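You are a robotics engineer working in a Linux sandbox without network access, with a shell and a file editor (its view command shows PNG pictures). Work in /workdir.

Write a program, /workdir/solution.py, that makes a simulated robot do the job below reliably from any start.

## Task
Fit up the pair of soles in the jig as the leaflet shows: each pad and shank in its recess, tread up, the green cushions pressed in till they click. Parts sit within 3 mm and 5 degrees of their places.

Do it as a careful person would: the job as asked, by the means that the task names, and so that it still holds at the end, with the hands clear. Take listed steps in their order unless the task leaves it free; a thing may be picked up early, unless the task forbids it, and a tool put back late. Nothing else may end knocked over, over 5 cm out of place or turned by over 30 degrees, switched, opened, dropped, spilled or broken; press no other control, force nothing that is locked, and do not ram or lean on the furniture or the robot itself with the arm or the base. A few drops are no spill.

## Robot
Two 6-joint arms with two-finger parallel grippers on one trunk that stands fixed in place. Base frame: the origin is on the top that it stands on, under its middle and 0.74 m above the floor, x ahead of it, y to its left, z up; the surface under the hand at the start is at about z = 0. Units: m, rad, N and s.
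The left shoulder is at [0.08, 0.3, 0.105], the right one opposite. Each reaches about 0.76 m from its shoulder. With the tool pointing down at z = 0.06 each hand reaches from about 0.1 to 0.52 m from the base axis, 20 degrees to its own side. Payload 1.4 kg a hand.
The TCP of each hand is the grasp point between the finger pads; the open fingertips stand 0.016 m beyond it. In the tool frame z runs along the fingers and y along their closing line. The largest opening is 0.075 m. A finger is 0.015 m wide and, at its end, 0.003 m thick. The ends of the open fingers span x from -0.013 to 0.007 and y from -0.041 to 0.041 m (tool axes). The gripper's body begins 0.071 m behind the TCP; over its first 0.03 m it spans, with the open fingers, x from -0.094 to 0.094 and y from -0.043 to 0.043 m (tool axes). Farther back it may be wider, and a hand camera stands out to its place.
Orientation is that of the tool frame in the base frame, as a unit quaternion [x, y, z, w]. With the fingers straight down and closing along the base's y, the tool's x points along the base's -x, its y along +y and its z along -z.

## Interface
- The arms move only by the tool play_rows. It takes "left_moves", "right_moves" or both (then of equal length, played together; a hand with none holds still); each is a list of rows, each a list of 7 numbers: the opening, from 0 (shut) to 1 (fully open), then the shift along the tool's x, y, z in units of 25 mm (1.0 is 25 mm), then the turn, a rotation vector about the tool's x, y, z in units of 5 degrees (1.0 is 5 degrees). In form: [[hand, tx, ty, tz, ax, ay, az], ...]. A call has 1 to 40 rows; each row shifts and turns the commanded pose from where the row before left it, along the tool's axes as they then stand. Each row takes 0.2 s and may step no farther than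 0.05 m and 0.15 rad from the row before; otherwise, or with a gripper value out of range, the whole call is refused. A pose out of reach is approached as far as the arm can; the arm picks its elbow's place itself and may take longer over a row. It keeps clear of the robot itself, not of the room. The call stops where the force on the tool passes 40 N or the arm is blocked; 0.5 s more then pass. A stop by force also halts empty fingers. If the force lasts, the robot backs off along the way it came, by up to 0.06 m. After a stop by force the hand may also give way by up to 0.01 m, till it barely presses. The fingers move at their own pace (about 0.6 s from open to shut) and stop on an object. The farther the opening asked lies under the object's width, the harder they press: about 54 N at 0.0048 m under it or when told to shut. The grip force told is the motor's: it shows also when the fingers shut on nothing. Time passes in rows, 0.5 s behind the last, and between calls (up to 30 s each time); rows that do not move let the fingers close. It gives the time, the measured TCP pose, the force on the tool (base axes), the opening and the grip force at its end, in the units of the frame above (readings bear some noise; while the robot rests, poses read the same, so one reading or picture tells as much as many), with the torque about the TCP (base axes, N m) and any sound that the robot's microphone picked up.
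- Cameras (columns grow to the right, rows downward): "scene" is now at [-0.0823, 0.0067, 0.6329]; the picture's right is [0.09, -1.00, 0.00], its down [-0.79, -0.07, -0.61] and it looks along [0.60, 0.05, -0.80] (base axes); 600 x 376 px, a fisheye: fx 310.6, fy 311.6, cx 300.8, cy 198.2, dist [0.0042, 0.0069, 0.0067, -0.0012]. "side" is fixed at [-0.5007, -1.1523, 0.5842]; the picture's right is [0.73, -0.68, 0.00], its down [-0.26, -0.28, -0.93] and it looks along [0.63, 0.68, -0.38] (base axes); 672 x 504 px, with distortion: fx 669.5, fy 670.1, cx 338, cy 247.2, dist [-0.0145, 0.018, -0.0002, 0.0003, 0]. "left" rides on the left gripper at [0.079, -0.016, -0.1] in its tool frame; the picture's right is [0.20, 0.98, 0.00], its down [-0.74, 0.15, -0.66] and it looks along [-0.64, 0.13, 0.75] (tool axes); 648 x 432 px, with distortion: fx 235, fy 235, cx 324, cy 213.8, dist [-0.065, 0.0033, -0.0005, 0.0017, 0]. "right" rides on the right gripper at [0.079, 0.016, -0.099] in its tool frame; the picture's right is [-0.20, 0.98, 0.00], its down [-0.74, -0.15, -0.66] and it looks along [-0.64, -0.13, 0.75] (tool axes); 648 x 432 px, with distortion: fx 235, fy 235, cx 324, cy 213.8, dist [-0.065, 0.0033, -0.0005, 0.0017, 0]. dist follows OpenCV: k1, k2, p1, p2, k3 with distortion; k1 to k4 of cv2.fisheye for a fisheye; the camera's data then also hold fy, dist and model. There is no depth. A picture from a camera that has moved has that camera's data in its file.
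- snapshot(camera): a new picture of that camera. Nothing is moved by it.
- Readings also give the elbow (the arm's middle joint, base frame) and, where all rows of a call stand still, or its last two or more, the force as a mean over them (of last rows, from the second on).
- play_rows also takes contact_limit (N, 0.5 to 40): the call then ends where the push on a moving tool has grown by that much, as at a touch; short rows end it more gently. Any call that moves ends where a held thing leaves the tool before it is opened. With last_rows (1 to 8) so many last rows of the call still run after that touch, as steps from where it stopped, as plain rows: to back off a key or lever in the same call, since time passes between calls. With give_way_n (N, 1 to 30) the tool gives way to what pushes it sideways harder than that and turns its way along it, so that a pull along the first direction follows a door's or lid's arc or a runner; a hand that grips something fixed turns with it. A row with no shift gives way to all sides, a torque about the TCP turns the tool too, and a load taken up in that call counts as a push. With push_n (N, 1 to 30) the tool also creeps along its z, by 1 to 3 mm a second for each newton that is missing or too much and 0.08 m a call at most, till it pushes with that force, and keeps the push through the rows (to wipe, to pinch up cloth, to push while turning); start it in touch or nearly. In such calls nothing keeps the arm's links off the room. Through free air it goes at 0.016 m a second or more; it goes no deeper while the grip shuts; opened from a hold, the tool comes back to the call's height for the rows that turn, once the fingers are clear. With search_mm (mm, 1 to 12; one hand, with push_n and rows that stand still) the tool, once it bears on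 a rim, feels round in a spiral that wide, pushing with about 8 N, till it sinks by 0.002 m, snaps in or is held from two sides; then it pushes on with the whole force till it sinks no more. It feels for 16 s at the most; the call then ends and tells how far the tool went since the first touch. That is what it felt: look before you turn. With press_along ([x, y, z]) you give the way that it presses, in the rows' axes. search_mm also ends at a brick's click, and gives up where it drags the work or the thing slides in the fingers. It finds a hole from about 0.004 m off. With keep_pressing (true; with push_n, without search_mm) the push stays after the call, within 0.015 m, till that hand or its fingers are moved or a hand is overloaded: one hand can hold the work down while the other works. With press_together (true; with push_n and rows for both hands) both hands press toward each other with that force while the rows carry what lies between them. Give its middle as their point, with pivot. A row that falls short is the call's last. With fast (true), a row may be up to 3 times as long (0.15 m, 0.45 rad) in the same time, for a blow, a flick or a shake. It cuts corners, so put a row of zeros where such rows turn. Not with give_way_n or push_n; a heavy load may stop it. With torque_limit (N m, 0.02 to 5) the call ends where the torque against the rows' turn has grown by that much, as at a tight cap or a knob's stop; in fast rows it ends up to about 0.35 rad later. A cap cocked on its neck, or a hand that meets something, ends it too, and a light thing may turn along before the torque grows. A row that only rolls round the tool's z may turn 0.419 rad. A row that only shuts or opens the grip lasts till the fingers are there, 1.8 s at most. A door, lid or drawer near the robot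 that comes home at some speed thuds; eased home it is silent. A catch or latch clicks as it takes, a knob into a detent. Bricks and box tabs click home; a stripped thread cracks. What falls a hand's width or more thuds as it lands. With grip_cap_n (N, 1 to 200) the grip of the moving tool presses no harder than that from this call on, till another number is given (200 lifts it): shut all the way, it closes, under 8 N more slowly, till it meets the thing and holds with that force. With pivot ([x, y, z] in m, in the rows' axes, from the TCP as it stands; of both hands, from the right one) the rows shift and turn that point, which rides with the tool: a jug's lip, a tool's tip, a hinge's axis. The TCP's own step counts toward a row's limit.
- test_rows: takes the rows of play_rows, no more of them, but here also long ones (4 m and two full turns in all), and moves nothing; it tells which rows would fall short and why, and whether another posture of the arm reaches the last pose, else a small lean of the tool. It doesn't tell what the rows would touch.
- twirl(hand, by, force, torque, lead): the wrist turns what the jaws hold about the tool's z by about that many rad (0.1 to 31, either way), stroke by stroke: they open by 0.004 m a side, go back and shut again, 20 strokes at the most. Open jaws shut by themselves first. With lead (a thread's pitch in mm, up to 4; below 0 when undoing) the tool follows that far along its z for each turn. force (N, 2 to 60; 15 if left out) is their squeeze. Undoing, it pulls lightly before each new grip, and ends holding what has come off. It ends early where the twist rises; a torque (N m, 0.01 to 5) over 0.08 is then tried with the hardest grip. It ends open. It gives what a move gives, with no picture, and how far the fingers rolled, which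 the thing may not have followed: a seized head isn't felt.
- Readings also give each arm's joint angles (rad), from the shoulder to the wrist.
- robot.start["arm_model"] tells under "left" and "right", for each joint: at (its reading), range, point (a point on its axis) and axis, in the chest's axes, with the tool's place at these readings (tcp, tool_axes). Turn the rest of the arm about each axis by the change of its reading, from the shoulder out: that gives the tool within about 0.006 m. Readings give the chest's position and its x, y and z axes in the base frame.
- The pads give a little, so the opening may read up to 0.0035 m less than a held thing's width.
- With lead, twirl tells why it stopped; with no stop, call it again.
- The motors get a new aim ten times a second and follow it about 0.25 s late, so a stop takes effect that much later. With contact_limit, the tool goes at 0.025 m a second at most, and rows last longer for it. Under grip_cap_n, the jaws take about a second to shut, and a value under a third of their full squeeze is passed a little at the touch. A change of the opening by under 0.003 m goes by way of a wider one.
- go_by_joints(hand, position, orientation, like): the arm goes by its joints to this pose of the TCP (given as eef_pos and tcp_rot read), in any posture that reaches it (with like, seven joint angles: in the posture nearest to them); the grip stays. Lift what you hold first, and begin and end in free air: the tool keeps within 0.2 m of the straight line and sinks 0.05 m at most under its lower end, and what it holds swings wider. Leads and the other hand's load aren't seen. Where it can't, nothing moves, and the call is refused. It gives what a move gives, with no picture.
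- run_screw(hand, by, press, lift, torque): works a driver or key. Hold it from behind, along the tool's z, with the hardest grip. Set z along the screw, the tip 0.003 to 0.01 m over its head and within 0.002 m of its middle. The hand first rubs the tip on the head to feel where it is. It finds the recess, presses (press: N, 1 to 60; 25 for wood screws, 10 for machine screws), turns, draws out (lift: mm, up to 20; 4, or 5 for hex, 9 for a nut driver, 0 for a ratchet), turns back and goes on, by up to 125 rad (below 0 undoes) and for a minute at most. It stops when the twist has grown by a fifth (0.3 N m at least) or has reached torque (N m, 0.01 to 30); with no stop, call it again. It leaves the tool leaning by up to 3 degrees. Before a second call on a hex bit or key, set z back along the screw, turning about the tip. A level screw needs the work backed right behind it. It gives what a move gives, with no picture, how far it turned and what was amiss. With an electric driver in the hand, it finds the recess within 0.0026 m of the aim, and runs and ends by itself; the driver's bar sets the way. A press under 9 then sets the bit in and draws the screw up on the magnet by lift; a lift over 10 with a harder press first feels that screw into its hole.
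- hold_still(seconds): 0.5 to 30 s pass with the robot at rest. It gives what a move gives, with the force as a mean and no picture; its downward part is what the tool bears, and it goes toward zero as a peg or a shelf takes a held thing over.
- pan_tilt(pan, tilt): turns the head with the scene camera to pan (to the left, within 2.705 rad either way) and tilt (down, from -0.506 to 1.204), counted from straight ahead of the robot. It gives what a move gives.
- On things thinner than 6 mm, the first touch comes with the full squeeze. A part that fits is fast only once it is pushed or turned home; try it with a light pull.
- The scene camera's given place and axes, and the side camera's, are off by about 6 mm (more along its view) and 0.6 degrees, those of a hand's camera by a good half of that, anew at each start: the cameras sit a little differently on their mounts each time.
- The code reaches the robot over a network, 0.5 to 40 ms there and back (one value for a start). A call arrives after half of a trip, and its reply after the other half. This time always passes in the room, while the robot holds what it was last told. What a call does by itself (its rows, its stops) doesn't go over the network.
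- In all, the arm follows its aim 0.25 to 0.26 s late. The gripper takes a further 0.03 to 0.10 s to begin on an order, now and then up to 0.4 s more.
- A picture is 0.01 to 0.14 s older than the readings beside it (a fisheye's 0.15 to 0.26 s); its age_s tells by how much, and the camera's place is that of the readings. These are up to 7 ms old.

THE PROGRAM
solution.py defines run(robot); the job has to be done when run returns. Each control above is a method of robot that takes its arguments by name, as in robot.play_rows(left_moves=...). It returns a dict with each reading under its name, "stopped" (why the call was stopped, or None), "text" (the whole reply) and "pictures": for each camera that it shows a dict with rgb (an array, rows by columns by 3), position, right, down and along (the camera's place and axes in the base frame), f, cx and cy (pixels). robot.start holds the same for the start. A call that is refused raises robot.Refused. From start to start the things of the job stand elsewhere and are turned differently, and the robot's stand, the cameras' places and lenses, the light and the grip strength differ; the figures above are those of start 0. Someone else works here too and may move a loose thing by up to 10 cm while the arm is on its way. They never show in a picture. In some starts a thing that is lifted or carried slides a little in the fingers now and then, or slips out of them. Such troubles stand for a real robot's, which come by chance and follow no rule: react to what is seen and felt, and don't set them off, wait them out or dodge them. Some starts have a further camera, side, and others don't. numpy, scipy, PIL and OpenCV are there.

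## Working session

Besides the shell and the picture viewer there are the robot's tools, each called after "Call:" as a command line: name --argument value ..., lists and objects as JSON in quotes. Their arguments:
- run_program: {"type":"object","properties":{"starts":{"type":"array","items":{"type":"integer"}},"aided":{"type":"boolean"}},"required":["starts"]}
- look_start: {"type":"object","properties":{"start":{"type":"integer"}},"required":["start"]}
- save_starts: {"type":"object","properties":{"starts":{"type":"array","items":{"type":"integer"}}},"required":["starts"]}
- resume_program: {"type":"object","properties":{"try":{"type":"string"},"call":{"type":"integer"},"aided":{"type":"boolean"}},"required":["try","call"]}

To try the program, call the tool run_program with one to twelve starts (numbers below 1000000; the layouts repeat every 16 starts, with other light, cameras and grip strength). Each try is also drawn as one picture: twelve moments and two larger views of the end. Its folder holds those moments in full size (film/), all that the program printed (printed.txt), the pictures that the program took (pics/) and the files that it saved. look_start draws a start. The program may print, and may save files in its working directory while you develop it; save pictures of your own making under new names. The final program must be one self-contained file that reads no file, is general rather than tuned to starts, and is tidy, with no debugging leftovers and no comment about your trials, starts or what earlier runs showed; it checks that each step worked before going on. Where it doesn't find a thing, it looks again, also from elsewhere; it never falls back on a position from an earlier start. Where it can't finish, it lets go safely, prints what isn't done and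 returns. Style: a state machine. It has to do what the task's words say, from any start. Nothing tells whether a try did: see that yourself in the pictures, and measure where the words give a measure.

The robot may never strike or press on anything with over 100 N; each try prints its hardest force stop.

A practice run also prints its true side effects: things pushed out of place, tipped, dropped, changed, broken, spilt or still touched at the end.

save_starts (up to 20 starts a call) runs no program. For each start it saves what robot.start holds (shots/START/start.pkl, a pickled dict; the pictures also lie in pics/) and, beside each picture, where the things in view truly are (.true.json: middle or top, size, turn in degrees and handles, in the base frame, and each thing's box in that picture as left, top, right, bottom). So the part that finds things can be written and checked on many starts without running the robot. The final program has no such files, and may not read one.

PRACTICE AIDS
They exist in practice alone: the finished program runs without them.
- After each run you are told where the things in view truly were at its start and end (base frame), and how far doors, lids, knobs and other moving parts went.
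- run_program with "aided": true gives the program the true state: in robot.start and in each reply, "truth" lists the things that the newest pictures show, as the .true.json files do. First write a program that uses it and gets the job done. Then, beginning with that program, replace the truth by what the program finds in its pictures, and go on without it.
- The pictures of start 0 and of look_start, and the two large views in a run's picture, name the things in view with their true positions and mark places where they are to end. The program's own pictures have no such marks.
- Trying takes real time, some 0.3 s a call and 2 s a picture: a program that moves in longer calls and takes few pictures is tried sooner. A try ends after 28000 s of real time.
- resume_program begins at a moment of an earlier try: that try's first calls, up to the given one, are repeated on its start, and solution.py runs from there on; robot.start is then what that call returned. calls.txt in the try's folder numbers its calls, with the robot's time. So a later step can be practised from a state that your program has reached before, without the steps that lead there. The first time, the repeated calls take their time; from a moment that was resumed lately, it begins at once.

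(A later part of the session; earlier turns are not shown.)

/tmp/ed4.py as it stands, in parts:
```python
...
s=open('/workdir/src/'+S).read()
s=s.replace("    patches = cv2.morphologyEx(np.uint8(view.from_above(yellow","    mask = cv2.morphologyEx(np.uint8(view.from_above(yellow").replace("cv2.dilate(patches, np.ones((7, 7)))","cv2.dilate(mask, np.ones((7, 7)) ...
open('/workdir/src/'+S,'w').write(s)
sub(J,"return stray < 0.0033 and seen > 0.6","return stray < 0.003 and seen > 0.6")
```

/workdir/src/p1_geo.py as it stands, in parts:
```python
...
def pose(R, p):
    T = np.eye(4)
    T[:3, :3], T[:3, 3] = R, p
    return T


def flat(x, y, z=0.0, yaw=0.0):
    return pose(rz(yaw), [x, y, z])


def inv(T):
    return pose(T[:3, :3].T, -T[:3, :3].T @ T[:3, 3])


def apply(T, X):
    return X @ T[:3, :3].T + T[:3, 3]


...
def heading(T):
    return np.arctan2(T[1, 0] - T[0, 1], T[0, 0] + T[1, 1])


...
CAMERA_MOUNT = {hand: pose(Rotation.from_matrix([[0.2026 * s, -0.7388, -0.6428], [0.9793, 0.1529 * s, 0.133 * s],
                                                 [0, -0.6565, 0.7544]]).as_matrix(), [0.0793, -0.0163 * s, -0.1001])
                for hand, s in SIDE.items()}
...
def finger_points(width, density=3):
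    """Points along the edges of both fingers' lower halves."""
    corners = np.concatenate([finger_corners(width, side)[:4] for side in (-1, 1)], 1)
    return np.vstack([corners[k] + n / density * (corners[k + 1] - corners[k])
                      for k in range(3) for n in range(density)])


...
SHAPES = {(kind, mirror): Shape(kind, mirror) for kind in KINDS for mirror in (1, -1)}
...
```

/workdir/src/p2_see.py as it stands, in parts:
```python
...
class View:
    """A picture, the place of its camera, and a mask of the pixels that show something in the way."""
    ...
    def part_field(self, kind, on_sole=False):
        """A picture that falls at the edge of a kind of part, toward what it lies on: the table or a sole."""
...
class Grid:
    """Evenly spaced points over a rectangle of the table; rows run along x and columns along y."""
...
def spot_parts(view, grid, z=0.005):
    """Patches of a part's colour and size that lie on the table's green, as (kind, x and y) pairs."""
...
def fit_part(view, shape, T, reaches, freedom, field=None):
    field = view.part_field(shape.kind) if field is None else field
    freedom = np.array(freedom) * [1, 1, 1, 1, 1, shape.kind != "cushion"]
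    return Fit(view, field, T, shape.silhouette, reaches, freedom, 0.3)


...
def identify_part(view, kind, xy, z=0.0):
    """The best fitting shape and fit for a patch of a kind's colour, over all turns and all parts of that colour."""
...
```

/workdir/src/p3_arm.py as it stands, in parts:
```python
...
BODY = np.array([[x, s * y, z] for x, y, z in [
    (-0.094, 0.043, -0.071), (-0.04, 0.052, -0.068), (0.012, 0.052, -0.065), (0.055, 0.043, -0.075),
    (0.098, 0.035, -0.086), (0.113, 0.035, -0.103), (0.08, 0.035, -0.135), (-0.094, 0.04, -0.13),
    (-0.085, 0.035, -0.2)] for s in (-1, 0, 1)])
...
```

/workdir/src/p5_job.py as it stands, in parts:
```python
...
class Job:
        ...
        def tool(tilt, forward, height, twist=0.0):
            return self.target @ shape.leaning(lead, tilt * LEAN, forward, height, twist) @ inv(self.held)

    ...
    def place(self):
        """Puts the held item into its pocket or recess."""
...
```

Call:
run_program --starts '[234,235,242,243,244,246,247,249,250,251,252,253]'

```text
start 234: the program ran to its end; ended at 1362 s after 1038 calls; force stops 0; side effects: none; picture: runs/045_start234/film.png
truly, at the start (base frame, m): right midsole middle [0.374, 0.128, 0.012], turned -85.0 degrees; heel pad middle [0.288, -0.399, 0.006], turned 148.0 degrees; shank middle [0.273, 0.28, 0.005], turned -55.0 degrees; right outer pad middle [0.189, -0.347, 0.006], turned -123.0 degrees; right inner pad middle [0.366, 0.287, 0.006], turned -7.0 degrees; right toe pad middle [0.636, 0.183, 0.006], turned -73.0 degrees; left midsole middle [0.405, -0.267, 0.012], turned 79.0 degrees; heel pad middle [0.53, 0.375, 0.006], turned -112.0 degrees; shank middle [0.404, -0.424, 0.005], turned 100.0 degrees; left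 outer pad middle [0.14, 0.129, 0.006], turned 63.0 degrees; left inner pad middle [0.502, -0.411, 0.006], turned -5.0 degrees; left toe pad middle [0.377, -0.56, 0.006], turned 99.0 degrees; heel cushion middle [0.179, 0.232, 0.005], turned 47.0 degrees; heel cushion middle [0.107, -0.431, 0.005], turned -105.0 degrees; leaflet middle [0.658, -0.187, 0.133], turned -91.0 degrees
truly, at the end (base frame, m): right midsole middle [0.369, -0.015, 0.022], turned -90.0 degrees; heel pad middle [0.263, -0.128, 0.036], turned -90.0 degrees; shank middle [0.356, -0.009, 0.035], turned -90.0 degrees; right outer pad middle [0.415, 0.009, 0.036], turned -92.0 degrees; right inner pad middle [0.426, -0.039, 0.036], turned -91.0 degrees; right toe pad middle [0.471, -0.017, 0.036], turned -91.0 degrees; left midsole middle [0.369, -0.125, 0.022], turned -90.0 degrees; heel pad middle [0.262, -0.012, 0.036], turned -91.0 degrees; shank middle [0.356, -0.131, 0.035], turned -90.0 degrees; left outer pad middle [0.415, -0.149, 0.036], turned -91.0 degrees; left inner pad middle [0.426, -0.1, 0.036], turned -91.0 degrees; left toe pad middle [0.471, -0.123, 0.036], turned -90.0 degrees; heel cushion middle [0.309, -0.012, 0.035], turned 46.0 degrees; heel cushion middle [0.309, -0.128, 0.035], turned -115.0 degrees; heel clamp plate middle [0.185, -0.98, 0.015], turned -90.0 degrees
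pick: the right arm would come too near to the robot
pick: the right arm would come too near to the robot
pick: the right arm would come too near to the robot
pick: the right arm would come too near to the robot
pick: the right arm would come too near to the robot
pick: the right arm would come too near to the robot
pick: the right arm would come too near to the robot
pick: the right arm would come too near to the robot
pick: the right arm would come too near to the robot
pick: the right arm would come too near to the robot
pick: the right arm would come too near to the robot
pick: the right arm would come too near to the robot
both soles are fitted up

start 235: the program ran to its end; ended at 1320 s after 991 calls; force stops 0; side effects: none; picture: runs/045_start235/film.png
truly, at the start (base frame, m): right midsole middle [0.375, 0.256, 0.012], turned -86.0 degrees; heel pad middle [0.428, -0.417, 0.006], turned 175.0 degrees; shank middle [0.351, 0.375, 0.005], turned -97.0 degrees; right outer pad middle [0.338, -0.36, 0.006], turned -83.0 degrees; right inner pad middle [0.194, 0.267, 0.006], turned -69.0 degrees; right toe pad middle [0.488, 0.445, 0.006], turned -157.0 degrees; left midsole middle [0.352, -0.163, 0.012], turned -91.0 degrees; heel pad middle [0.361, 0.466, 0.006], turned -98.0 degrees; shank middle [0.086, -0.163, 0.005], turned 0.0 degrees; left outer pad middle [0.598, 0.269, 0.006], turned 126.0 degrees; left inner pad middle [0.307, -0.281, 0.006], turned -21.0 degrees; left toe pad middle [0.329, -0.454, 0.006], turned 139.0 degrees; heel cushion middle [0.26, 0.402, 0.005], turned -22.0 degrees; heel cushion middle [0.611, -0.283, 0.005], turned 161.0 degrees; leaflet middle [0.639, -0.007, 0.133], turned -88.0 degrees
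truly, at the end (base frame, m): right midsole middle [0.369, 0.085, 0.022], turned -90.0 degrees; heel pad middle [0.263, -0.028, 0.036], turned -89.0 degrees; shank middle [0.356, 0.091, 0.035], turned -90.0 degrees; right outer pad middle [0.415, 0.11, 0.036], turned -90.0 degrees; right inner pad middle [0.427, 0.061, 0.036], turned -90.0 degrees; right toe pad middle [0.472, 0.083, 0.036], turned -91.0 degrees; left midsole middle [0.369, -0.025, 0.022], turned -90.0 degrees; heel pad middle [0.263, 0.088, 0.036], turned -90.0 degrees; shank middle [0.356, -0.031, 0.035], turned -90.0 degrees; left outer pad middle [0.415, -0.049, 0.036], turned -90.0 degrees; left inner pad middle [0.426, -0.001, 0.036], turned -90.0 degrees; left toe pad middle [0.471, -0.023, 0.036], turned -90.0 degrees; heel cushion middle [0.309, 0.088, 0.035], turned -23.0 degrees; heel cushion middle [0.309, -0.028, 0.035], turned 151.0 degrees; heel clamp plate middle [0.185, -0.88, 0.015], turned -90.0 degrees; plate rest middle [0.255, -0.88, 0.006], turned -90.0 degrees
pick: the left arm fell short: stopped in row 5 (left hand): the held thing left the tool; the commanded pose is now the measured one
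pick: the right arm would come too near to the robot
pick: the right arm would come too near to the robot
pick: the right arm would come too near to the robot
pick: the right arm would come too near to the robot
pick: the right arm would come too near to the robot
pick: the right arm would come too near to the robot
both soles are fitted up

start 242: the program ran to its end; ended at 1416 s after 1036 calls; force stops 0; side effects: none; picture: runs/045_start242/film.png
truly, at the start (base frame, m): right midsole middle [0.37, 0.124, 0.012], turned -88.0 degrees; heel pad middle [0.645, -0.41, 0.006], turned -106.0 degrees; shank middle [0.099, 0.174, 0.005], turned -149.0 degrees; right outer pad middle [0.299, -0.499, 0.006], turned -72.0 degrees; right inner pad middle [0.36, 0.341, 0.006], turned -44.0 degrees; right toe pad middle [0.261, 0.375, 0.006], turned 40.0 degrees; left midsole middle [0.353, -0.262, 0.012], turned 86.0 degrees; heel pad middle [0.101, 0.023, 0.006], turned 129.0 degrees; shank middle [0.426, -0.48, 0.005], turned 30.0 degrees; left outer pad middle [0.558, 0.191, 0.006], turned -48.0 degrees; left inner pad middle [0.539, -0.443, 0.006], turned 135.0 degrees; left toe pad middle [0.368, -0.389, 0.006], turned -40.0 degrees; heel cushion middle [0.371, 0.231, 0.005], turned -96.0 degrees; heel cushion middle [0.172, -0.471, 0.005], turned -111.0 degrees; leaflet middle [0.642, -0.079, 0.133], turned -86.0 degrees
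truly, at the end (base frame, m): right midsole middle [0.369, -0.015, 0.022], turned -90.0 degrees; heel pad middle [0.262, -0.128, 0.036], turned -90.0 degrees; shank middle [0.356, -0.008, 0.035], turned -90.0 degrees; right outer pad middle [0.416, 0.009, 0.036], turned -91.0 degrees; right inner pad middle [0.426, -0.039, 0.036], turned -90.0 degrees; right toe pad middle [0.471, -0.017, 0.036], turned -90.0 degrees; left midsole middle [0.369, -0.125, 0.022], turned -90.0 degrees; heel pad middle [0.263, -0.013, 0.036], turned -90.0 degrees; shank middle [0.356, -0.131, 0.035], turned -90.0 degrees; left outer pad middle [0.415, -0.149, 0.036], turned -90.0 degrees; left inner pad middle [0.426, -0.101, 0.036], turned -90.0 degrees; left toe pad middle [0.471, -0.123, 0.036], turned -90.0 degrees; heel cushion middle [0.309, -0.012, 0.035], turned -96.0 degrees; heel cushion middle [0.309, -0.128, 0.035], turned -110.0 degrees; heel clamp plate middle [0.185, -0.98, 0.015], turned -90.0 degrees
both soles are fitted up

start 243: the program ran to its end; ended at 1300 s after 1012 calls; force stops 0; side effects: none; picture: runs/045_start243/film.png
truly, at the start (base frame, m): right midsole middle [0.275, 0.311, 0.012], turned -93.0 degrees; heel pad middle [0.429, -0.356, 0.006], turned -14.0 degrees; shank middle [0.219, 0.65, 0.005], turned 151.0 degrees; right outer pad middle [0.263, -0.175, 0.006], turned -132.0 degrees; right inner pad middle [0.495, 0.406, 0.006], turned 57.0 degrees; right toe pad middle [0.379, 0.6, 0.006], turned -113.0 degrees; left midsole middle [0.235, -0.047, 0.012], turned -86.0 degrees; heel pad middle [0.258, 0.529, 0.006], turned 132.0 degrees; shank middle [0.413, -0.05, 0.005], turned -61.0 degrees; left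 outer pad middle [0.681, 0.458, 0.006], turned 83.0 degrees; left inner pad middle [0.395, -0.255, 0.006], turned 134.0 degrees; left toe pad middle [0.526, -0.224, 0.006], turned 142.0 degrees; heel cushion middle [0.308, 0.442, 0.005], turned -169.0 degrees; heel cushion middle [0.522, -0.094, 0.005], turned 29.0 degrees
truly, at the end (base frame, m): right midsole middle [0.371, 0.186, 0.022], turned -90.0 degrees; heel pad middle [0.262, 0.071, 0.036], turned -90.0 degrees; shank middle [0.359, 0.193, 0.035], turned -92.0 degrees; right outer pad middle [0.418, 0.21, 0.036], turned -91.0 degrees; right inner pad middle [0.428, 0.161, 0.036], turned -90.0 degrees; right toe pad middle [0.474, 0.183, 0.036], turned -91.0 degrees; left midsole middle [0.369, 0.075, 0.022], turned -90.0 degrees; heel pad middle [0.265, 0.189, 0.036], turned -91.0 degrees; shank middle [0.356, 0.069, 0.035], turned -90.0 degrees; left outer pad middle [0.415, 0.05, 0.036], turned -90.0 degrees; left inner pad middle [0.426, 0.099, 0.036], turned -90.0 degrees; left toe pad middle [0.471, 0.077, 0.036], turned -90.0 degrees; heel cushion middle [0.311, 0.189, 0.035], turned -170.0 degrees; heel cushion middle [0.309, 0.072, 0.035], turned 28.0 degrees; heel clamp plate middle [0.185, -0.78, 0.015], turned -90.0 degrees; plate rest middle [0.255, -0.78, 0.006], turned -90.0 degrees
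place: the left arm fell short: stopped in row 9 (left hand): the held thing left the tool; the commanded pose is now the measured one
pick: the shank does not sit in the fingers as it should
recover: the left arm fell short: stopped in row 1 (left hand): the held thing left the tool; the commanded pose is now the measured one
place: a pose is out of the left arm's reach
both soles are fitted up

start 244: the program ran to its end; ended at 1462 s after 1165 calls; force stops 0; side effects: none; picture: runs/045_start244/film.png
truly, at the start (base frame, m): right midsole middle [0.37, -0.076, 0.012], turned -88.0 degrees; heel pad middle [0.407, -0.642, 0.006], turned 137.0 degrees; shank middle [0.594, 0.148, 0.005], turned -47.0 degrees; right outer pad middle [0.151, -0.62, 0.006], turned -77.0 degrees; right inner pad middle [0.297, 0.216, 0.006], turned -168.0 degrees; right toe pad middle [0.352, 0.121, 0.006], turned 175.0 degrees; left midsole middle [0.16, -0.471, 0.012], turned 99.0 degrees; heel pad middle [0.434, 0.044, 0.006], turned 10.0 degrees; shank middle [0.379, -0.77, 0.005], turned -48.0 degrees; left outer pad middle [0.466, 0.208, 0.006], turned -57.0 degrees; left inner pad middle [0.648, -0.659, 0.006], turned 28.0 degrees; left toe pad middle [0.28, -0.803, 0.006], turned 87.0 degrees; heel cushion middle [0.14, -0.147, 0.005], turned -82.0 degrees; heel cushion middle [0.257, -0.623, 0.005], turned -165.0 degrees; leaflet middle [0.656, -0.154, 0.133], turned -88.0 degrees
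truly, at the end (base frame, m): right midsole middle [0.369, -0.215, 0.022], turned -90.0 degrees; heel pad middle [0.263, -0.328, 0.036], turned -90.0 degrees; shank middle [0.356, -0.209, 0.035], turned -90.0 degrees; right outer pad middle [0.416, -0.191, 0.036], turned -90.0 degrees; right inner pad middle [0.426, -0.24, 0.036], turned -91.0 degrees; right toe pad middle [0.472, -0.218, 0.036], turned -91.0 degrees; left midsole middle [0.369, -0.325, 0.022], turned -90.0 degrees; heel pad middle [0.263, -0.213, 0.036], turned -89.0 degrees; shank middle [0.356, -0.331, 0.035], turned -90.0 degrees; left outer pad middle [0.416, -0.349, 0.036], turned -90.0 degrees; left inner pad middle [0.426, -0.301, 0.036], turned -91.0 degrees; left toe pad middle [0.472, -0.323, 0.036], turned -90.0 degrees; heel cushion middle [0.309, -0.212, 0.035], turned -83.0 degrees; heel cushion middle [0.309, -0.328, 0.035], turned -166.0 degrees
set_down: something lies where the inner pad was to be put down
set_down: something lies where the inner pad was to be put down
set_down: something lies where the inner pad was to be put down
set_down: something lies where the inner pad was to be put down
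set_down: something lies where the inner pad was to be put down
set_down: something lies where the inner pad was to be put down
set_down: something lies where the inner pad was to be put down
set_down: something lies where the inner pad was to be put down
set_down: something lies where the inner pad was to be put down
set_down: something lies where the inner pad was to be put down
set_down: something lies where the inner pad was to be put down
set_down: something lies where the inner pad was to be put down
set_down: something lies where the inner pad was to be put down
set_down: something lies where the inner pad was to be put down
set_down: something lies where the inner pad was to be put down
set_down: something lies where the inner pad was to be put down
set_down: something lies where the inner pad was to be put down
set_down: something lies where the inner pad was to be put down
set_down: something lies where the inner pad was to be put down
set_down: something lies where the inner pad was to be put down
set_down: something lies where the inner pad was to be put down
set_down: something lies where the inner pad was to be put down
set_down: something lies where the inner pad was to be put down
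set_down: something lies where the inner pad was to be put down
both soles are fitted up

start 246: the program ran to its end; ended at 1247 s after 956 calls; force stops 0; side effects: none; picture: runs/045_start246/film.png
truly, at the start (base frame, m): right midsole middle [0.408, -0.083, 0.012], turned 84.0 degrees; heel pad middle [0.63, -0.671, 0.006], turned -129.0 degrees; shank middle [0.474, 0.05, 0.005], turned -114.0 degrees; right outer pad middle [0.197, -0.583, 0.006], turned -111.0 degrees; right inner pad middle [0.285, 0.042, 0.006], turned 164.0 degrees; right toe pad middle [0.214, -0.065, 0.006], turned -59.0 degrees; left midsole middle [0.16, -0.477, 0.012], turned 89.0 degrees; heel pad middle [0.357, 0.08, 0.006], turned -110.0 degrees; shank middle [0.392, -0.447, 0.005], turned 177.0 degrees; left outer pad middle [0.277, 0.177, 0.006], turned -79.0 degrees; left inner pad middle [0.358, -0.589, 0.006], turned -173.0 degrees; left toe pad middle [0.101, -0.621, 0.006], turned -85.0 degrees; heel cushion middle [0.582, 0.118, 0.005], turned -87.0 degrees; heel cushion middle [0.538, -0.527, 0.005], turned -173.0 degrees; leaflet middle [0.664, -0.251, 0.133], turned -89.0 degrees
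truly, at the end (base frame, m): right midsole middle [0.37, -0.213, 0.022], turned -90.0 degrees; heel pad middle [0.262, -0.329, 0.036], turned -90.0 degrees; shank middle [0.358, -0.207, 0.035], turned -90.0 degrees; right outer pad middle [0.417, -0.189, 0.036], turned -91.0 degrees; right inner pad middle [0.428, -0.237, 0.036], turned -90.0 degrees; right toe pad middle [0.473, -0.215, 0.036], turned -90.0 degrees; left midsole middle [0.369, -0.325, 0.022], turned -89.0 degrees; heel pad middle [0.265, -0.211, 0.036], turned -90.0 degrees; shank middle [0.356, -0.332, 0.035], turned -89.0 degrees; left outer pad middle [0.416, -0.349, 0.036], turned -90.0 degrees; left inner pad middle [0.426, -0.301, 0.036], turned -90.0 degrees; left toe pad middle [0.472, -0.322, 0.036], turned -90.0 degrees; heel cushion middle [0.31, -0.211, 0.035], turned -97.0 degrees; heel cushion middle [0.309, -0.328, 0.035], turned -172.0 degrees
place: the right arm fell short: stopped in row 4 (right hand): the held thing left the tool; the commanded pose is now the measured one
both soles are fitted up

start 247: the program ran to its end; ended at 1180 s after 901 calls; force stops 0; side effects: none; picture: runs/045_start247/film.png
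truly, at the start (base frame, m): right midsole middle [0.38, -0.076, 0.012], turned -91.0 degrees; heel pad middle [0.167, -0.531, 0.006], turned -26.0 degrees; shank middle [0.508, 0.041, 0.005], turned 97.0 degrees; right outer pad middle [0.295, -0.709, 0.006], turned -115.0 degrees; right inner pad middle [0.346, 0.158, 0.006], turned 109.0 degrees; right toe pad middle [0.577, 0.056, 0.006], turned 79.0 degrees; left midsole middle [0.385, -0.483, 0.012], turned -87.0 degrees; heel pad middle [0.112, 0.012, 0.006], turned -79.0 degrees; shank middle [0.318, -0.603, 0.005], turned -169.0 degrees; left outer pad middle [0.202, 0.075, 0.006], turned 152.0 degrees; left inner pad middle [0.466, -0.641, 0.006], turned 88.0 degrees; left toe pad middle [0.307, -0.796, 0.006], turned -52.0 degrees; heel cushion middle [0.437, 0.079, 0.005], turned 116.0 degrees; heel cushion middle [0.208, -0.644, 0.005], turned 86.0 degrees; leaflet middle [0.655, -0.275, 0.133], turned -89.0 degrees
truly, at the end (base frame, m): right midsole middle [0.369, -0.216, 0.022], turned -90.0 degrees; heel pad middle [0.264, -0.328, 0.036], turned -90.0 degrees; shank middle [0.357, -0.209, 0.035], turned -91.0 degrees; right outer pad middle [0.415, -0.191, 0.036], turned -90.0 degrees; right inner pad middle [0.427, -0.24, 0.036], turned -91.0 degrees; right toe pad middle [0.472, -0.217, 0.036], turned -90.0 degrees; left midsole middle [0.369, -0.325, 0.022], turned -90.0 degrees; heel pad middle [0.263, -0.213, 0.036], turned -90.0 degrees; shank middle [0.356, -0.332, 0.035], turned -89.0 degrees; left outer pad middle [0.416, -0.349, 0.036], turned -90.0 degrees; left inner pad middle [0.426, -0.301, 0.036], turned -90.0 degrees; left toe pad middle [0.472, -0.322, 0.036], turned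 -91.0 degrees; heel cushion middle [0.309, -0.213, 0.035], turned 126.0 degrees; heel cushion middle [0.309, -0.328, 0.035], turned 87.0 degrees
both soles are fitted up

start 249: the program ran to its end; ended at 1361 s after 1043 calls; force stops 0; side effects: none; picture: runs/045_start249/film.png
truly, at the start (base frame, m): right midsole middle [0.397, -0.037, 0.012], turned -73.0 degrees; heel pad middle [0.431, -0.678, 0.006], turned 30.0 degrees; shank middle [0.22, 0.153, 0.005], turned -131.0 degrees; right outer pad middle [0.255, -0.634, 0.006], turned -115.0 degrees; right inner pad middle [0.587, 0.083, 0.006], turned 57.0 degrees; right toe pad middle [0.113, -0.02, 0.006], turned 91.0 degrees; left midsole middle [0.393, -0.501, 0.012], turned -99.0 degrees; heel pad middle [0.097, 0.142, 0.006], turned 96.0 degrees; shank middle [0.285, -0.715, 0.005], turned 45.0 degrees; left outer pad middle [0.291, 0.223, 0.006], turned -63.0 degrees; left inner pad middle [0.171, -0.564, 0.006], turned -108.0 degrees; left toe pad middle [0.548, -0.737, 0.006], turned 22.0 degrees; heel cushion middle [0.391, 0.155, 0.005], turned -116.0 degrees; heel cushion middle [0.38, -0.611, 0.005], turned -168.0 degrees
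truly, at the end (base frame, m): right midsole middle [0.369, -0.215, 0.022], turned -90.0 degrees; heel pad middle [0.263, -0.329, 0.036], turned -89.0 degrees; shank middle [0.356, -0.208, 0.035], turned -91.0 degrees; right outer pad middle [0.415, -0.191, 0.036], turned -91.0 degrees; right inner pad middle [0.426, -0.24, 0.036], turned -90.0 degrees; right toe pad middle [0.471, -0.217, 0.036], turned -90.0 degrees; left midsole middle [0.369, -0.325, 0.022], turned -89.0 degrees; heel pad middle [0.262, -0.212, 0.036], turned -91.0 degrees; shank middle [0.356, -0.332, 0.035], turned -89.0 degrees; left outer pad middle [0.416, -0.349, 0.036], turned -89.0 degrees; left inner pad middle [0.426, -0.301, 0.036], turned -90.0 degrees; left toe pad middle [0.471, -0.322, 0.036], turned -90.0 degrees; heel cushion middle [0.309, -0.212, 0.035], turned -67.0 degrees; heel cushion middle [0.309, -0.328, 0.035], turned -170.0 degrees
both soles are fitted up

start 250: the program ran to its end; ended at 1423 s after 1093 calls; force stops 0; side effects: none; picture: runs/045_start250/film.png
truly, at the start (base frame, m): right midsole middle [0.374, 0.128, 0.012], turned -85.0 degrees; heel pad middle [0.288, -0.399, 0.006], turned 148.0 degrees; shank middle [0.273, 0.28, 0.005], turned -55.0 degrees; right outer pad middle [0.189, -0.347, 0.006], turned -123.0 degrees; right inner pad middle [0.366, 0.287, 0.006], turned -7.0 degrees; right toe pad middle [0.636, 0.183, 0.006], turned -73.0 degrees; left midsole middle [0.405, -0.267, 0.012], turned 79.0 degrees; heel pad middle [0.53, 0.375, 0.006], turned -112.0 degrees; shank middle [0.404, -0.424, 0.005], turned 100.0 degrees; left outer pad middle [0.14, 0.129, 0.006], turned 63.0 degrees; left inner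 pad middle [0.502, -0.411, 0.006], turned -5.0 degrees; left toe pad middle [0.377, -0.56, 0.006], turned 99.0 degrees; heel cushion middle [0.179, 0.232, 0.005], turned 47.0 degrees; heel cushion middle [0.107, -0.431, 0.005], turned -105.0 degrees; leaflet middle [0.658, -0.187, 0.133], turned -91.0 degrees
truly, at the end (base frame, m): right midsole middle [0.369, -0.014, 0.022], turned -90.0 degrees; heel pad middle [0.262, -0.128, 0.036], turned -91.0 degrees; shank middle [0.356, -0.007, 0.035], turned -90.0 degrees; right outer pad middle [0.415, 0.01, 0.036], turned -91.0 degrees; right inner pad middle [0.427, -0.038, 0.036], turned -90.0 degrees; right toe pad middle [0.471, -0.016, 0.036], turned -91.0 degrees; left midsole middle [0.369, -0.125, 0.022], turned -90.0 degrees; heel pad middle [0.262, -0.012, 0.036], turned -91.0 degrees; shank middle [0.356, -0.131, 0.035], turned -90.0 degrees; left outer pad middle [0.416, -0.149, 0.036], turned -91.0 degrees; left inner pad middle [0.426, -0.101, 0.036], turned -90.0 degrees; left toe pad middle [0.471, -0.123, 0.036], turned -90.0 degrees; heel cushion middle [0.309, -0.012, 0.035], turned 47.0 degrees; heel cushion middle [0.309, -0.128, 0.035], turned -115.0 degrees; heel clamp plate middle [0.185, -0.98, 0.015], turned -90.0 degrees
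pick: the right arm would come too near to the robot
pick: the right arm would come too near to the robot
pick: the right arm would come too near to the robot
pick: the right arm would come too near to the robot
pick: the right arm would come too near to the robot
pick: the right arm would come too near to the robot
pick: the right arm would come too near to the robot
pick: the right arm would come too near to the robot
pick: the right arm would come too near to the robot
pick: the right arm would come too near to the robot
pick: the right arm would come too near to the robot
pick: the right arm would come too near to the robot
pick: the right arm would come too near to the robot
pick: the right arm would come too near to the robot
pick: the right arm would come too near to the robot
both soles are fitted up

start 251: the program ran to its end; ended at 1292 s after 976 calls; force stops 0; side effects: none; picture: runs/045_start251/film.png
truly, at the start (base frame, m): right midsole middle [0.375, 0.256, 0.012], turned -86.0 degrees; heel pad middle [0.428, -0.417, 0.006], turned 175.0 degrees; shank middle [0.351, 0.375, 0.005], turned -97.0 degrees; right outer pad middle [0.338, -0.36, 0.006], turned -83.0 degrees; right inner pad middle [0.194, 0.267, 0.006], turned -69.0 degrees; right toe pad middle [0.488, 0.445, 0.006], turned -157.0 degrees; left midsole middle [0.352, -0.163, 0.012], turned -91.0 degrees; heel pad middle [0.361, 0.466, 0.006], turned -98.0 degrees; shank middle [0.086, -0.163, 0.005], turned 0.0 degrees; left outer pad middle [0.598, 0.269, 0.006], turned 126.0 degrees; left inner pad middle [0.307, -0.281, 0.006], turned -21.0 degrees; left toe pad middle [0.329, -0.454, 0.006], turned 139.0 degrees; heel cushion middle [0.26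, 0.402, 0.005], turned -22.0 degrees; heel cushion middle [0.611, -0.283, 0.005], turned 161.0 degrees; leaflet middle [0.639, -0.007, 0.133], turned -88.0 degrees
truly, at the end (base frame, m): right midsole middle [0.369, 0.085, 0.022], turned -90.0 degrees; heel pad middle [0.263, -0.028, 0.036], turned -89.0 degrees; shank middle [0.356, 0.091, 0.035], turned -90.0 degrees; right outer pad middle [0.415, 0.109, 0.036], turned -91.0 degrees; right inner pad middle [0.426, 0.061, 0.036], turned -90.0 degrees; right toe pad middle [0.472, 0.083, 0.036], turned -91.0 degrees; left midsole middle [0.369, -0.025, 0.022], turned -90.0 degrees; heel pad middle [0.262, 0.088, 0.036], turned -91.0 degrees; shank middle [0.356, -0.032, 0.035], turned -90.0 degrees; left outer pad middle [0.415, -0.049, 0.036], turned -90.0 degrees; left inner pad middle [0.426, -0.001, 0.036], turned -90.0 degrees; left toe pad middle [0.471, -0.023, 0.036], turned -89.0 degrees; heel cushion middle [0.309, 0.088, 0.035], turned -20.0 degrees; heel cushion middle [0.309, -0.028, 0.035], turned -150.0 degrees; heel clamp plate middle [0.185, -0.88, 0.015], turned -90.0 degrees; plate rest middle [0.255, -0.88, 0.006], turned -90.0 degrees
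pick: the right arm would come too near to the robot
pick: the right arm would come too near to the robot
pick: the right arm would come too near to the robot
pick: the right arm would come too near to the robot
pick: the right arm would come too near to the robot
pick: the fingers missed the cushion
both soles are fitted up

start 252: the program ran to its end; ended at 1332 s after 999 calls; force stops 0; side effects: none; picture: runs/045_start252/film.png
truly, at the start (base frame, m): right midsole middle [0.287, -0.056, 0.012], turned -85.0 degrees; heel pad middle [0.447, -0.792, 0.006], turned -164.0 degrees; shank middle [0.381, 0.167, 0.005], turned 57.0 degrees; right outer pad middle [0.16, -0.576, 0.006], turned -117.0 degrees; right inner pad middle [0.223, 0.15, 0.006], turned 133.0 degrees; right toe pad middle [0.222, 0.059, 0.006], turned 144.0 degrees; left midsole middle [0.366, -0.472, 0.012], turned -90.0 degrees; heel pad middle [0.404, 0.067, 0.006], turned -10.0 degrees; shank middle [0.637, -0.709, 0.005], turned -64.0 degrees; left outer pad middle [0.539, 0.072, 0.006], turned -137.0 degrees; left inner pad middle [0.423, -0.587, 0.006], turned 39.0 degrees; left toe pad middle [0.217, -0.749, 0.006], turned 19.0 degrees; heel cushion middle [0.379, 0.231, 0.005], turned 18.0 degrees; heel cushion middle [0.549, -0.592, 0.005], turned 8.0 degrees
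truly, at the end (base frame, m): right midsole middle [0.369, -0.215, 0.022], turned -90.0 degrees; heel pad middle [0.262, -0.327, 0.036], turned -91.0 degrees; shank middle [0.355, -0.208, 0.035], turned -90.0 degrees; right outer pad middle [0.415, -0.191, 0.036], turned -91.0 degrees; right inner pad middle [0.426, -0.239, 0.036], turned -90.0 degrees; right toe pad middle [0.471, -0.216, 0.036], turned -90.0 degrees; left midsole middle [0.369, -0.326, 0.022], turned -90.0 degrees; heel pad middle [0.263, -0.213, 0.036], turned -90.0 degrees; shank middle [0.356, -0.332, 0.035], turned -90.0 degrees; left outer pad middle [0.415, -0.351, 0.036], turned -90.0 degrees; left inner pad middle [0.426, -0.302, 0.036], turned -90.0 degrees; left toe pad middle [0.472, -0.324, 0.036], turned -91.0 degrees; heel cushion middle [0.309, -0.212, 0.035], turned 66.0 degrees; heel cushion middle [0.309, -0.328, 0.035], turned -3.0 degrees
both soles are fitted up

start 253: the program ran to its end; ended at 1184 s after 886 calls; force stops 0; side effects: none; picture: runs/045_start253/film.png
truly, at the start (base frame, m): right midsole middle [0.37, 0.124, 0.012], turned -88.0 degrees; heel pad middle [0.36, -0.524, 0.006], turned -17.0 degrees; shank middle [0.621, 0.238, 0.005], turned -61.0 degrees; right outer pad middle [0.206, -0.478, 0.006], turned -112.0 degrees; right inner pad middle [0.116, 0.194, 0.006], turned -105.0 degrees; right toe pad middle [0.367, 0.453, 0.006], turned 114.0 degrees; left midsole middle [0.343, -0.285, 0.012], turned -102.0 degrees; heel pad middle [0.301, 0.303, 0.006], turned 66.0 degrees; shank middle [0.261, -0.404, 0.005], turned -168.0 degrees; left outer pad middle [0.463, 0.225, 0.006], turned -44.0 degrees; left inner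 pad middle [0.621, -0.412, 0.006], turned 98.0 degrees; left toe pad middle [0.364, -0.427, 0.006], turned -10.0 degrees; heel cushion middle [0.485, 0.316, 0.005], turned 23.0 degrees; heel cushion middle [0.459, -0.467, 0.005], turned -174.0 degrees; leaflet middle [0.645, -0.039, 0.133], turned -91.0 degrees
truly, at the end (base frame, m): right midsole middle [0.37, -0.014, 0.022], turned -90.0 degrees; heel pad middle [0.263, -0.129, 0.036], turned -89.0 degrees; shank middle [0.357, -0.008, 0.035], turned -89.0 degrees; right outer pad middle [0.416, 0.01, 0.036], turned -90.0 degrees; right inner pad middle [0.428, -0.038, 0.036], turned -90.0 degrees; right toe pad middle [0.473, -0.016, 0.036], turned -89.0 degrees; left midsole middle [0.369, -0.125, 0.022], turned -89.0 degrees; heel pad middle [0.264, -0.012, 0.036], turned -91.0 degrees; shank middle [0.357, -0.132, 0.035], turned -90.0 degrees; left outer pad middle [0.416, -0.15, 0.036], turned -89.0 degrees; left inner pad middle [0.426, -0.101, 0.036], turned -90.0 degrees; left toe pad middle [0.472, -0.123, 0.036], turned -89.0 degrees; heel cushion middle [0.31, -0.012, 0.035], turned 22.0 degrees; heel cushion middle [0.31, -0.128, 0.035], turned -174.0 degrees; heel clamp plate middle [0.185, -0.98, 0.015], turned -90.0 degrees
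set_down: the left arm fell short: stopped in row 20 (left hand): the held thing left the tool; the commanded pose is now the measured one
pick: the left arm would come too near to the robot
both soles are fitted up
```

```bash
cd /workdir; cmp solution.py solution_045.py && echo same; python3 - <<'E'
import json,glob,numpy as np
for f in sorted(glob.glob('runs/045_start244/pics/*_right.json'),key=lambda f:int(f.split('/')[-1].split('_')[0])):
    d=json.load(open(f)); n=int(f.split('/')[-1].split('_')[0])
    if n>600: print(n,np.round(d['position'],3),np.round(d['along'],2))
E
```

```text
same
606 [ 0.365 -0.226  0.17 ] [ 0.82  0.05 -0.57]
655 [ 0.21  -0.061  0.154] [ 0.64  0.23 -0.73]
660 [ 0.211 -0.057  0.151] [ 0.65  0.22 -0.73]
669 [ 0.443 -0.279  0.174] [-0.23 -0.6  -0.77]
674 [ 0.445 -0.278  0.156] [-0.23 -0.6  -0.77]
683 [ 0.313 -0.324  0.172] [ 0.79 -0.22 -0.57]
689 [ 0.315 -0.327  0.168] [ 0.79 -0.22 -0.58]
694 [ 0.428 -0.627  0.206] [-0.25 -0.67 -0.7 ]
700 [ 0.336 -0.572  0.14 ] [ 0.51 -0.63 -0.58]
710 [ 0.34  -0.573  0.135] [ 0.51 -0.63 -0.58]
718 [ 0.245 -0.426  0.156] [ 0.16  0.77 -0.61]
723 [ 0.248 -0.426  0.135] [ 0.14  0.78 -0.61]
733 [ 0.161 -0.303  0.172] [ 0.79 -0.21 -0.58]
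739 [ 0.16  -0.305  0.17 ] [ 0.79 -0.22 -0.58]
743 [ 0.293 -0.766  0.206] [-0.42 -0.66 -0.63]
749 [ 0.321 -0.696  0.108] [-0.36 -0.89 -0.28]
754 [ 0.322 -0.696  0.104] [-0.35 -0.89 -0.29]
772 [ 0.308 -0.524  0.19 ] [-0.16 -0.66 -0.73]
778 [ 0.251 -0.519  0.152] [ 0.31 -0.62 -0.72]
783 [ 0.257 -0.516  0.149] [ 0.31 -0.62 -0.72]
791 [ 0.438 -0.395  0.165] [ 0.31  0.61 -0.73]
796 [ 0.439 -0.398  0.148] [ 0.31  0.61 -0.73]
805 [ 0.368 -0.307  0.172] [ 0.8  -0.15 -0.58]
811 [ 0.367 -0.306  0.171] [ 0.8  -0.17 -0.57]
816 [ 0.574 -0.531  0.204] [ 0.04 -0.77 -0.64]
822 [ 0.542 -0.724  0.11 ] [ 0.85  0.37 -0.36]
831 [ 0.499 -0.664  0.189] [ 0.85  0.25 -0.46]
837 [ 0.541 -0.72   0.112] [ 0.85  0.39 -0.35]
847 [ 0.493 -0.66   0.188] [ 0.85  0.24 -0.46]
854 [ 0.646 -0.579  0.165] [-0.15 -0.66 -0.74]
863 [ 0.546 -0.545  0.2  ] [ 0.06 -0.77 -0.63]
869 [ 0.5   -0.501  0.092] [ 0.57 -0.8  -0.17]
874 [ 0.504 -0.501  0.092] [ 0.57 -0.8  -0.16]
1086 [ 0.132 -0.113  0.197] [ 0.3   0.4  -0.86]
1092 [ 0.158 -0.18   0.152] [-0.1  0.7 -0.7]
1098 [ 0.16  -0.18   0.148] [-0.09  0.7  -0.7 ]
1106 [ 0.455 -0.229  0.175] [-0.23 -0.59 -0.77]
1111 [ 0.456 -0.23   0.156] [-0.24 -0.59 -0.77]
1120 [ 0.323 -0.29   0.172] [ 0.81 -0.12 -0.57]
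1126 [ 0.32  -0.286  0.169] [ 0.81 -0.11 -0.58]
1175 [0.352 0.057 0.158] [-0.52  0.46 -0.72]
1180 [0.357 0.057 0.156] [-0.52  0.46 -0.72]
1188 [ 0.417 -0.157  0.174] [ 0.07 -0.63 -0.77]
1193 [ 0.418 -0.157  0.155] [ 0.06 -0.64 -0.77]
1202 [ 0.32  -0.241  0.173] [ 0.82  0.03 -0.57]
1209 [ 0.32  -0.245  0.169] [ 0.82  0.02 -0.57]
1213 [ 0.213 -0.224  0.244] [ 0.67  0.14 -0.73]
1217 [ 0.456 -0.26   0.264] [ 0.28 -0.64 -0.72]
```

View /workdir/runs/045_start244/film.png

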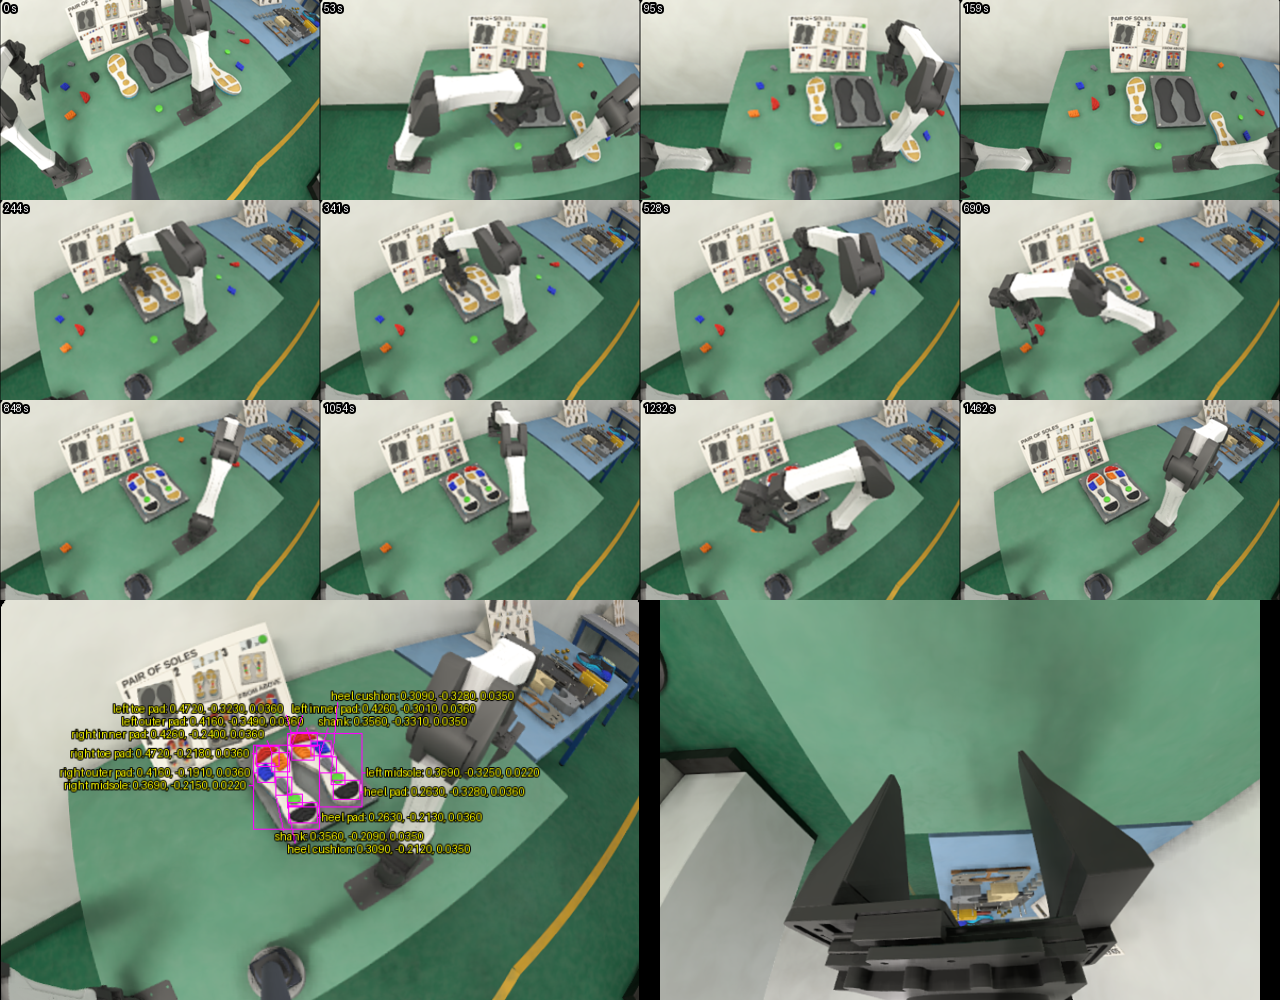

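```bash
cd /workdir; python3 - <<'E'
import cv2,numpy as np,glob
ims=[cv2.resize(cv2.imread(f'runs/045_start244/pics/{n}_right.png')[20:300,190:470],None,fx=2,fy=2,interpolation=cv2.INTER_CUBIC) for n in (869,874,1086)]
cv2.imwrite('v/a244.png',np.hstack(ims))
E
awk '$1>=806 && $1<=860' runs/045_start244/calls.txt | tr '\n' ';'; cd dev; cat > w59.py <<'E'
from ld import *
import json
sh=SHAPES['inner pad',1]
for n in (863,869,874):
    d=json.load(open(f'../runs/045_start244/pics/{n}_right.json')); d['rgb']=cv2.imread(f'../runs/045_start244/pics/{n}_right.png')[...,::-1].copy()
    v=View(d); field=v.part_field(sh.kind); tool=v.place@inv(CAMERA_MOUNT['right'])
    if n==863:
        xy=[xy for k,xy in spot_parts(v,Grid((0.4,-0.8),(0.72,-0.45),0.002)) if k=='inner pad'][0]; s,f=identify_part(v,'inner pad',xy); T=f.pose; print(n,s.name,T[:3,3],np.degrees(heading(T)),f.support); continue
    z0=0 if n==869 else 0.03
    starts=[flat(dx,dy,z0+dz)@T for dx,dy,dz in itertools.product((-0.02,-0.01,0,0.01),(-0.01,0,0.01,0.02),(-0.008,0,0.008))]
    for fr in ((0.02,0.02,0.02,0.02,0.02,0.1),(0.02,0.02,0.02,0.2,0.2,0.1)):
        b=max((fit_part(v,sh,S,(12,8,6,4,2,2),fr,field) for S in starts),key=lambda f:f.support)
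        H=inv(tool)@b.pose; F=apply(inv(H),finger_points(0.036))
        print(n,round(b.support,2),'pose',b.pose[:3,3],'tilt',np.degrees(np.arccos(b.pose[2,2])).round(1),'lowest finger above underside',F[:,2].min().round(4),'tool',tool[:3,3],np.degrees(np.arccos(-tool[2,2])).round(1),'body',apply(inv(H),BODY)[:,2].min().round(4))
E
python w59.py
```

```text
806 1070.6 s test_rows;807 1071.9 s play_rows;808 1071.9 s test_rows;809 1074.0 s play_rows;810 1074.7 s go_by_joints;811 1074.7 s snapshot;812 1077.7 s test_rows;813 1081.1 s play_rows;814 1081.8 s go_by_joints;815 1081.8 s test_rows;816 1083.2 s play_rows;817 1083.2 s snapshot;818 1084.8 s play_rows;819 1085.5 s play_rows;820 1086.4 s play_rows;821 1087.5 s play_rows;822 1087.6 s snapshot;823 1087.6 s test_rows;824 1089.0 s play_rows;825 1089.0 s test_rows;826 1092.7 s play_rows;827 1093.4 s go_by_joints;828 1093.5 s test_rows;829 1094.8 s play_rows;830 1096.3 s play_rows;831 1096.3 s test_rows;832 1098.1 s play_rows;833 1098.4 s test_rows;834 1100.1 s play_rows;835 1100.8 s go_by_joints;836 1100.8 s test_rows;837 1102.2 s play_rows;838 1103.7 s play_rows;839 1103.7 s test_rows;840 1105.2 s play_rows;841 1105.6 s test_rows;842 1107.1 s play_rows;843 1107.8 s go_by_joints;844 1107.8 s test_rows;845 1109.2 s play_rows;846 1110.7 s play_rows;847 1110.7 s test_rows;848 1112.4 s play_rows;849 1112.7 s test_rows;850 1114.2 s play_rows;851 1115.0 s go_by_joints;852 1115.0 s test_rows;853 1116.3 s play_rows;854 1117.5 s play_rows;855 1117.5 s test_rows;856 1119.2 s play_rows;857 1119.4 s test_rows;858 1121.3 s play_rows;859 1122.0 s go_by_joints;860 1122.0 s test_rows;863 left inner pad [ 0.5901 -0.6213  0.    ] -130.09707762896767 0.43445602750632095
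869 0.68 pose [ 0.5806 -0.6072  0.0162] tilt 1.1 lowest finger above underside 0.0333 tool [ 0.5744 -0.6029  0.0658] 39.9 body 0.0545
869 0.69 pose [ 0.583  -0.6101  0.0141] tilt 3.2 lowest finger above underside 0.0359 tool [ 0.5744 -0.6029  0.0658] 39.9 body 0.0624
874 0.69 pose [ 0.5737 -0.598   0.0518] tilt 1.4 lowest finger above underside -0.0013 tool [ 0.5781 -0.6031  0.0673] 40.7 body 0.0189
874 0.69 pose [ 0.5741 -0.5987  0.0516] tilt 1.8 lowest finger above underside -0.0012 tool [ 0.5781 -0.6031  0.0673] 40.7 body 0.0199
```

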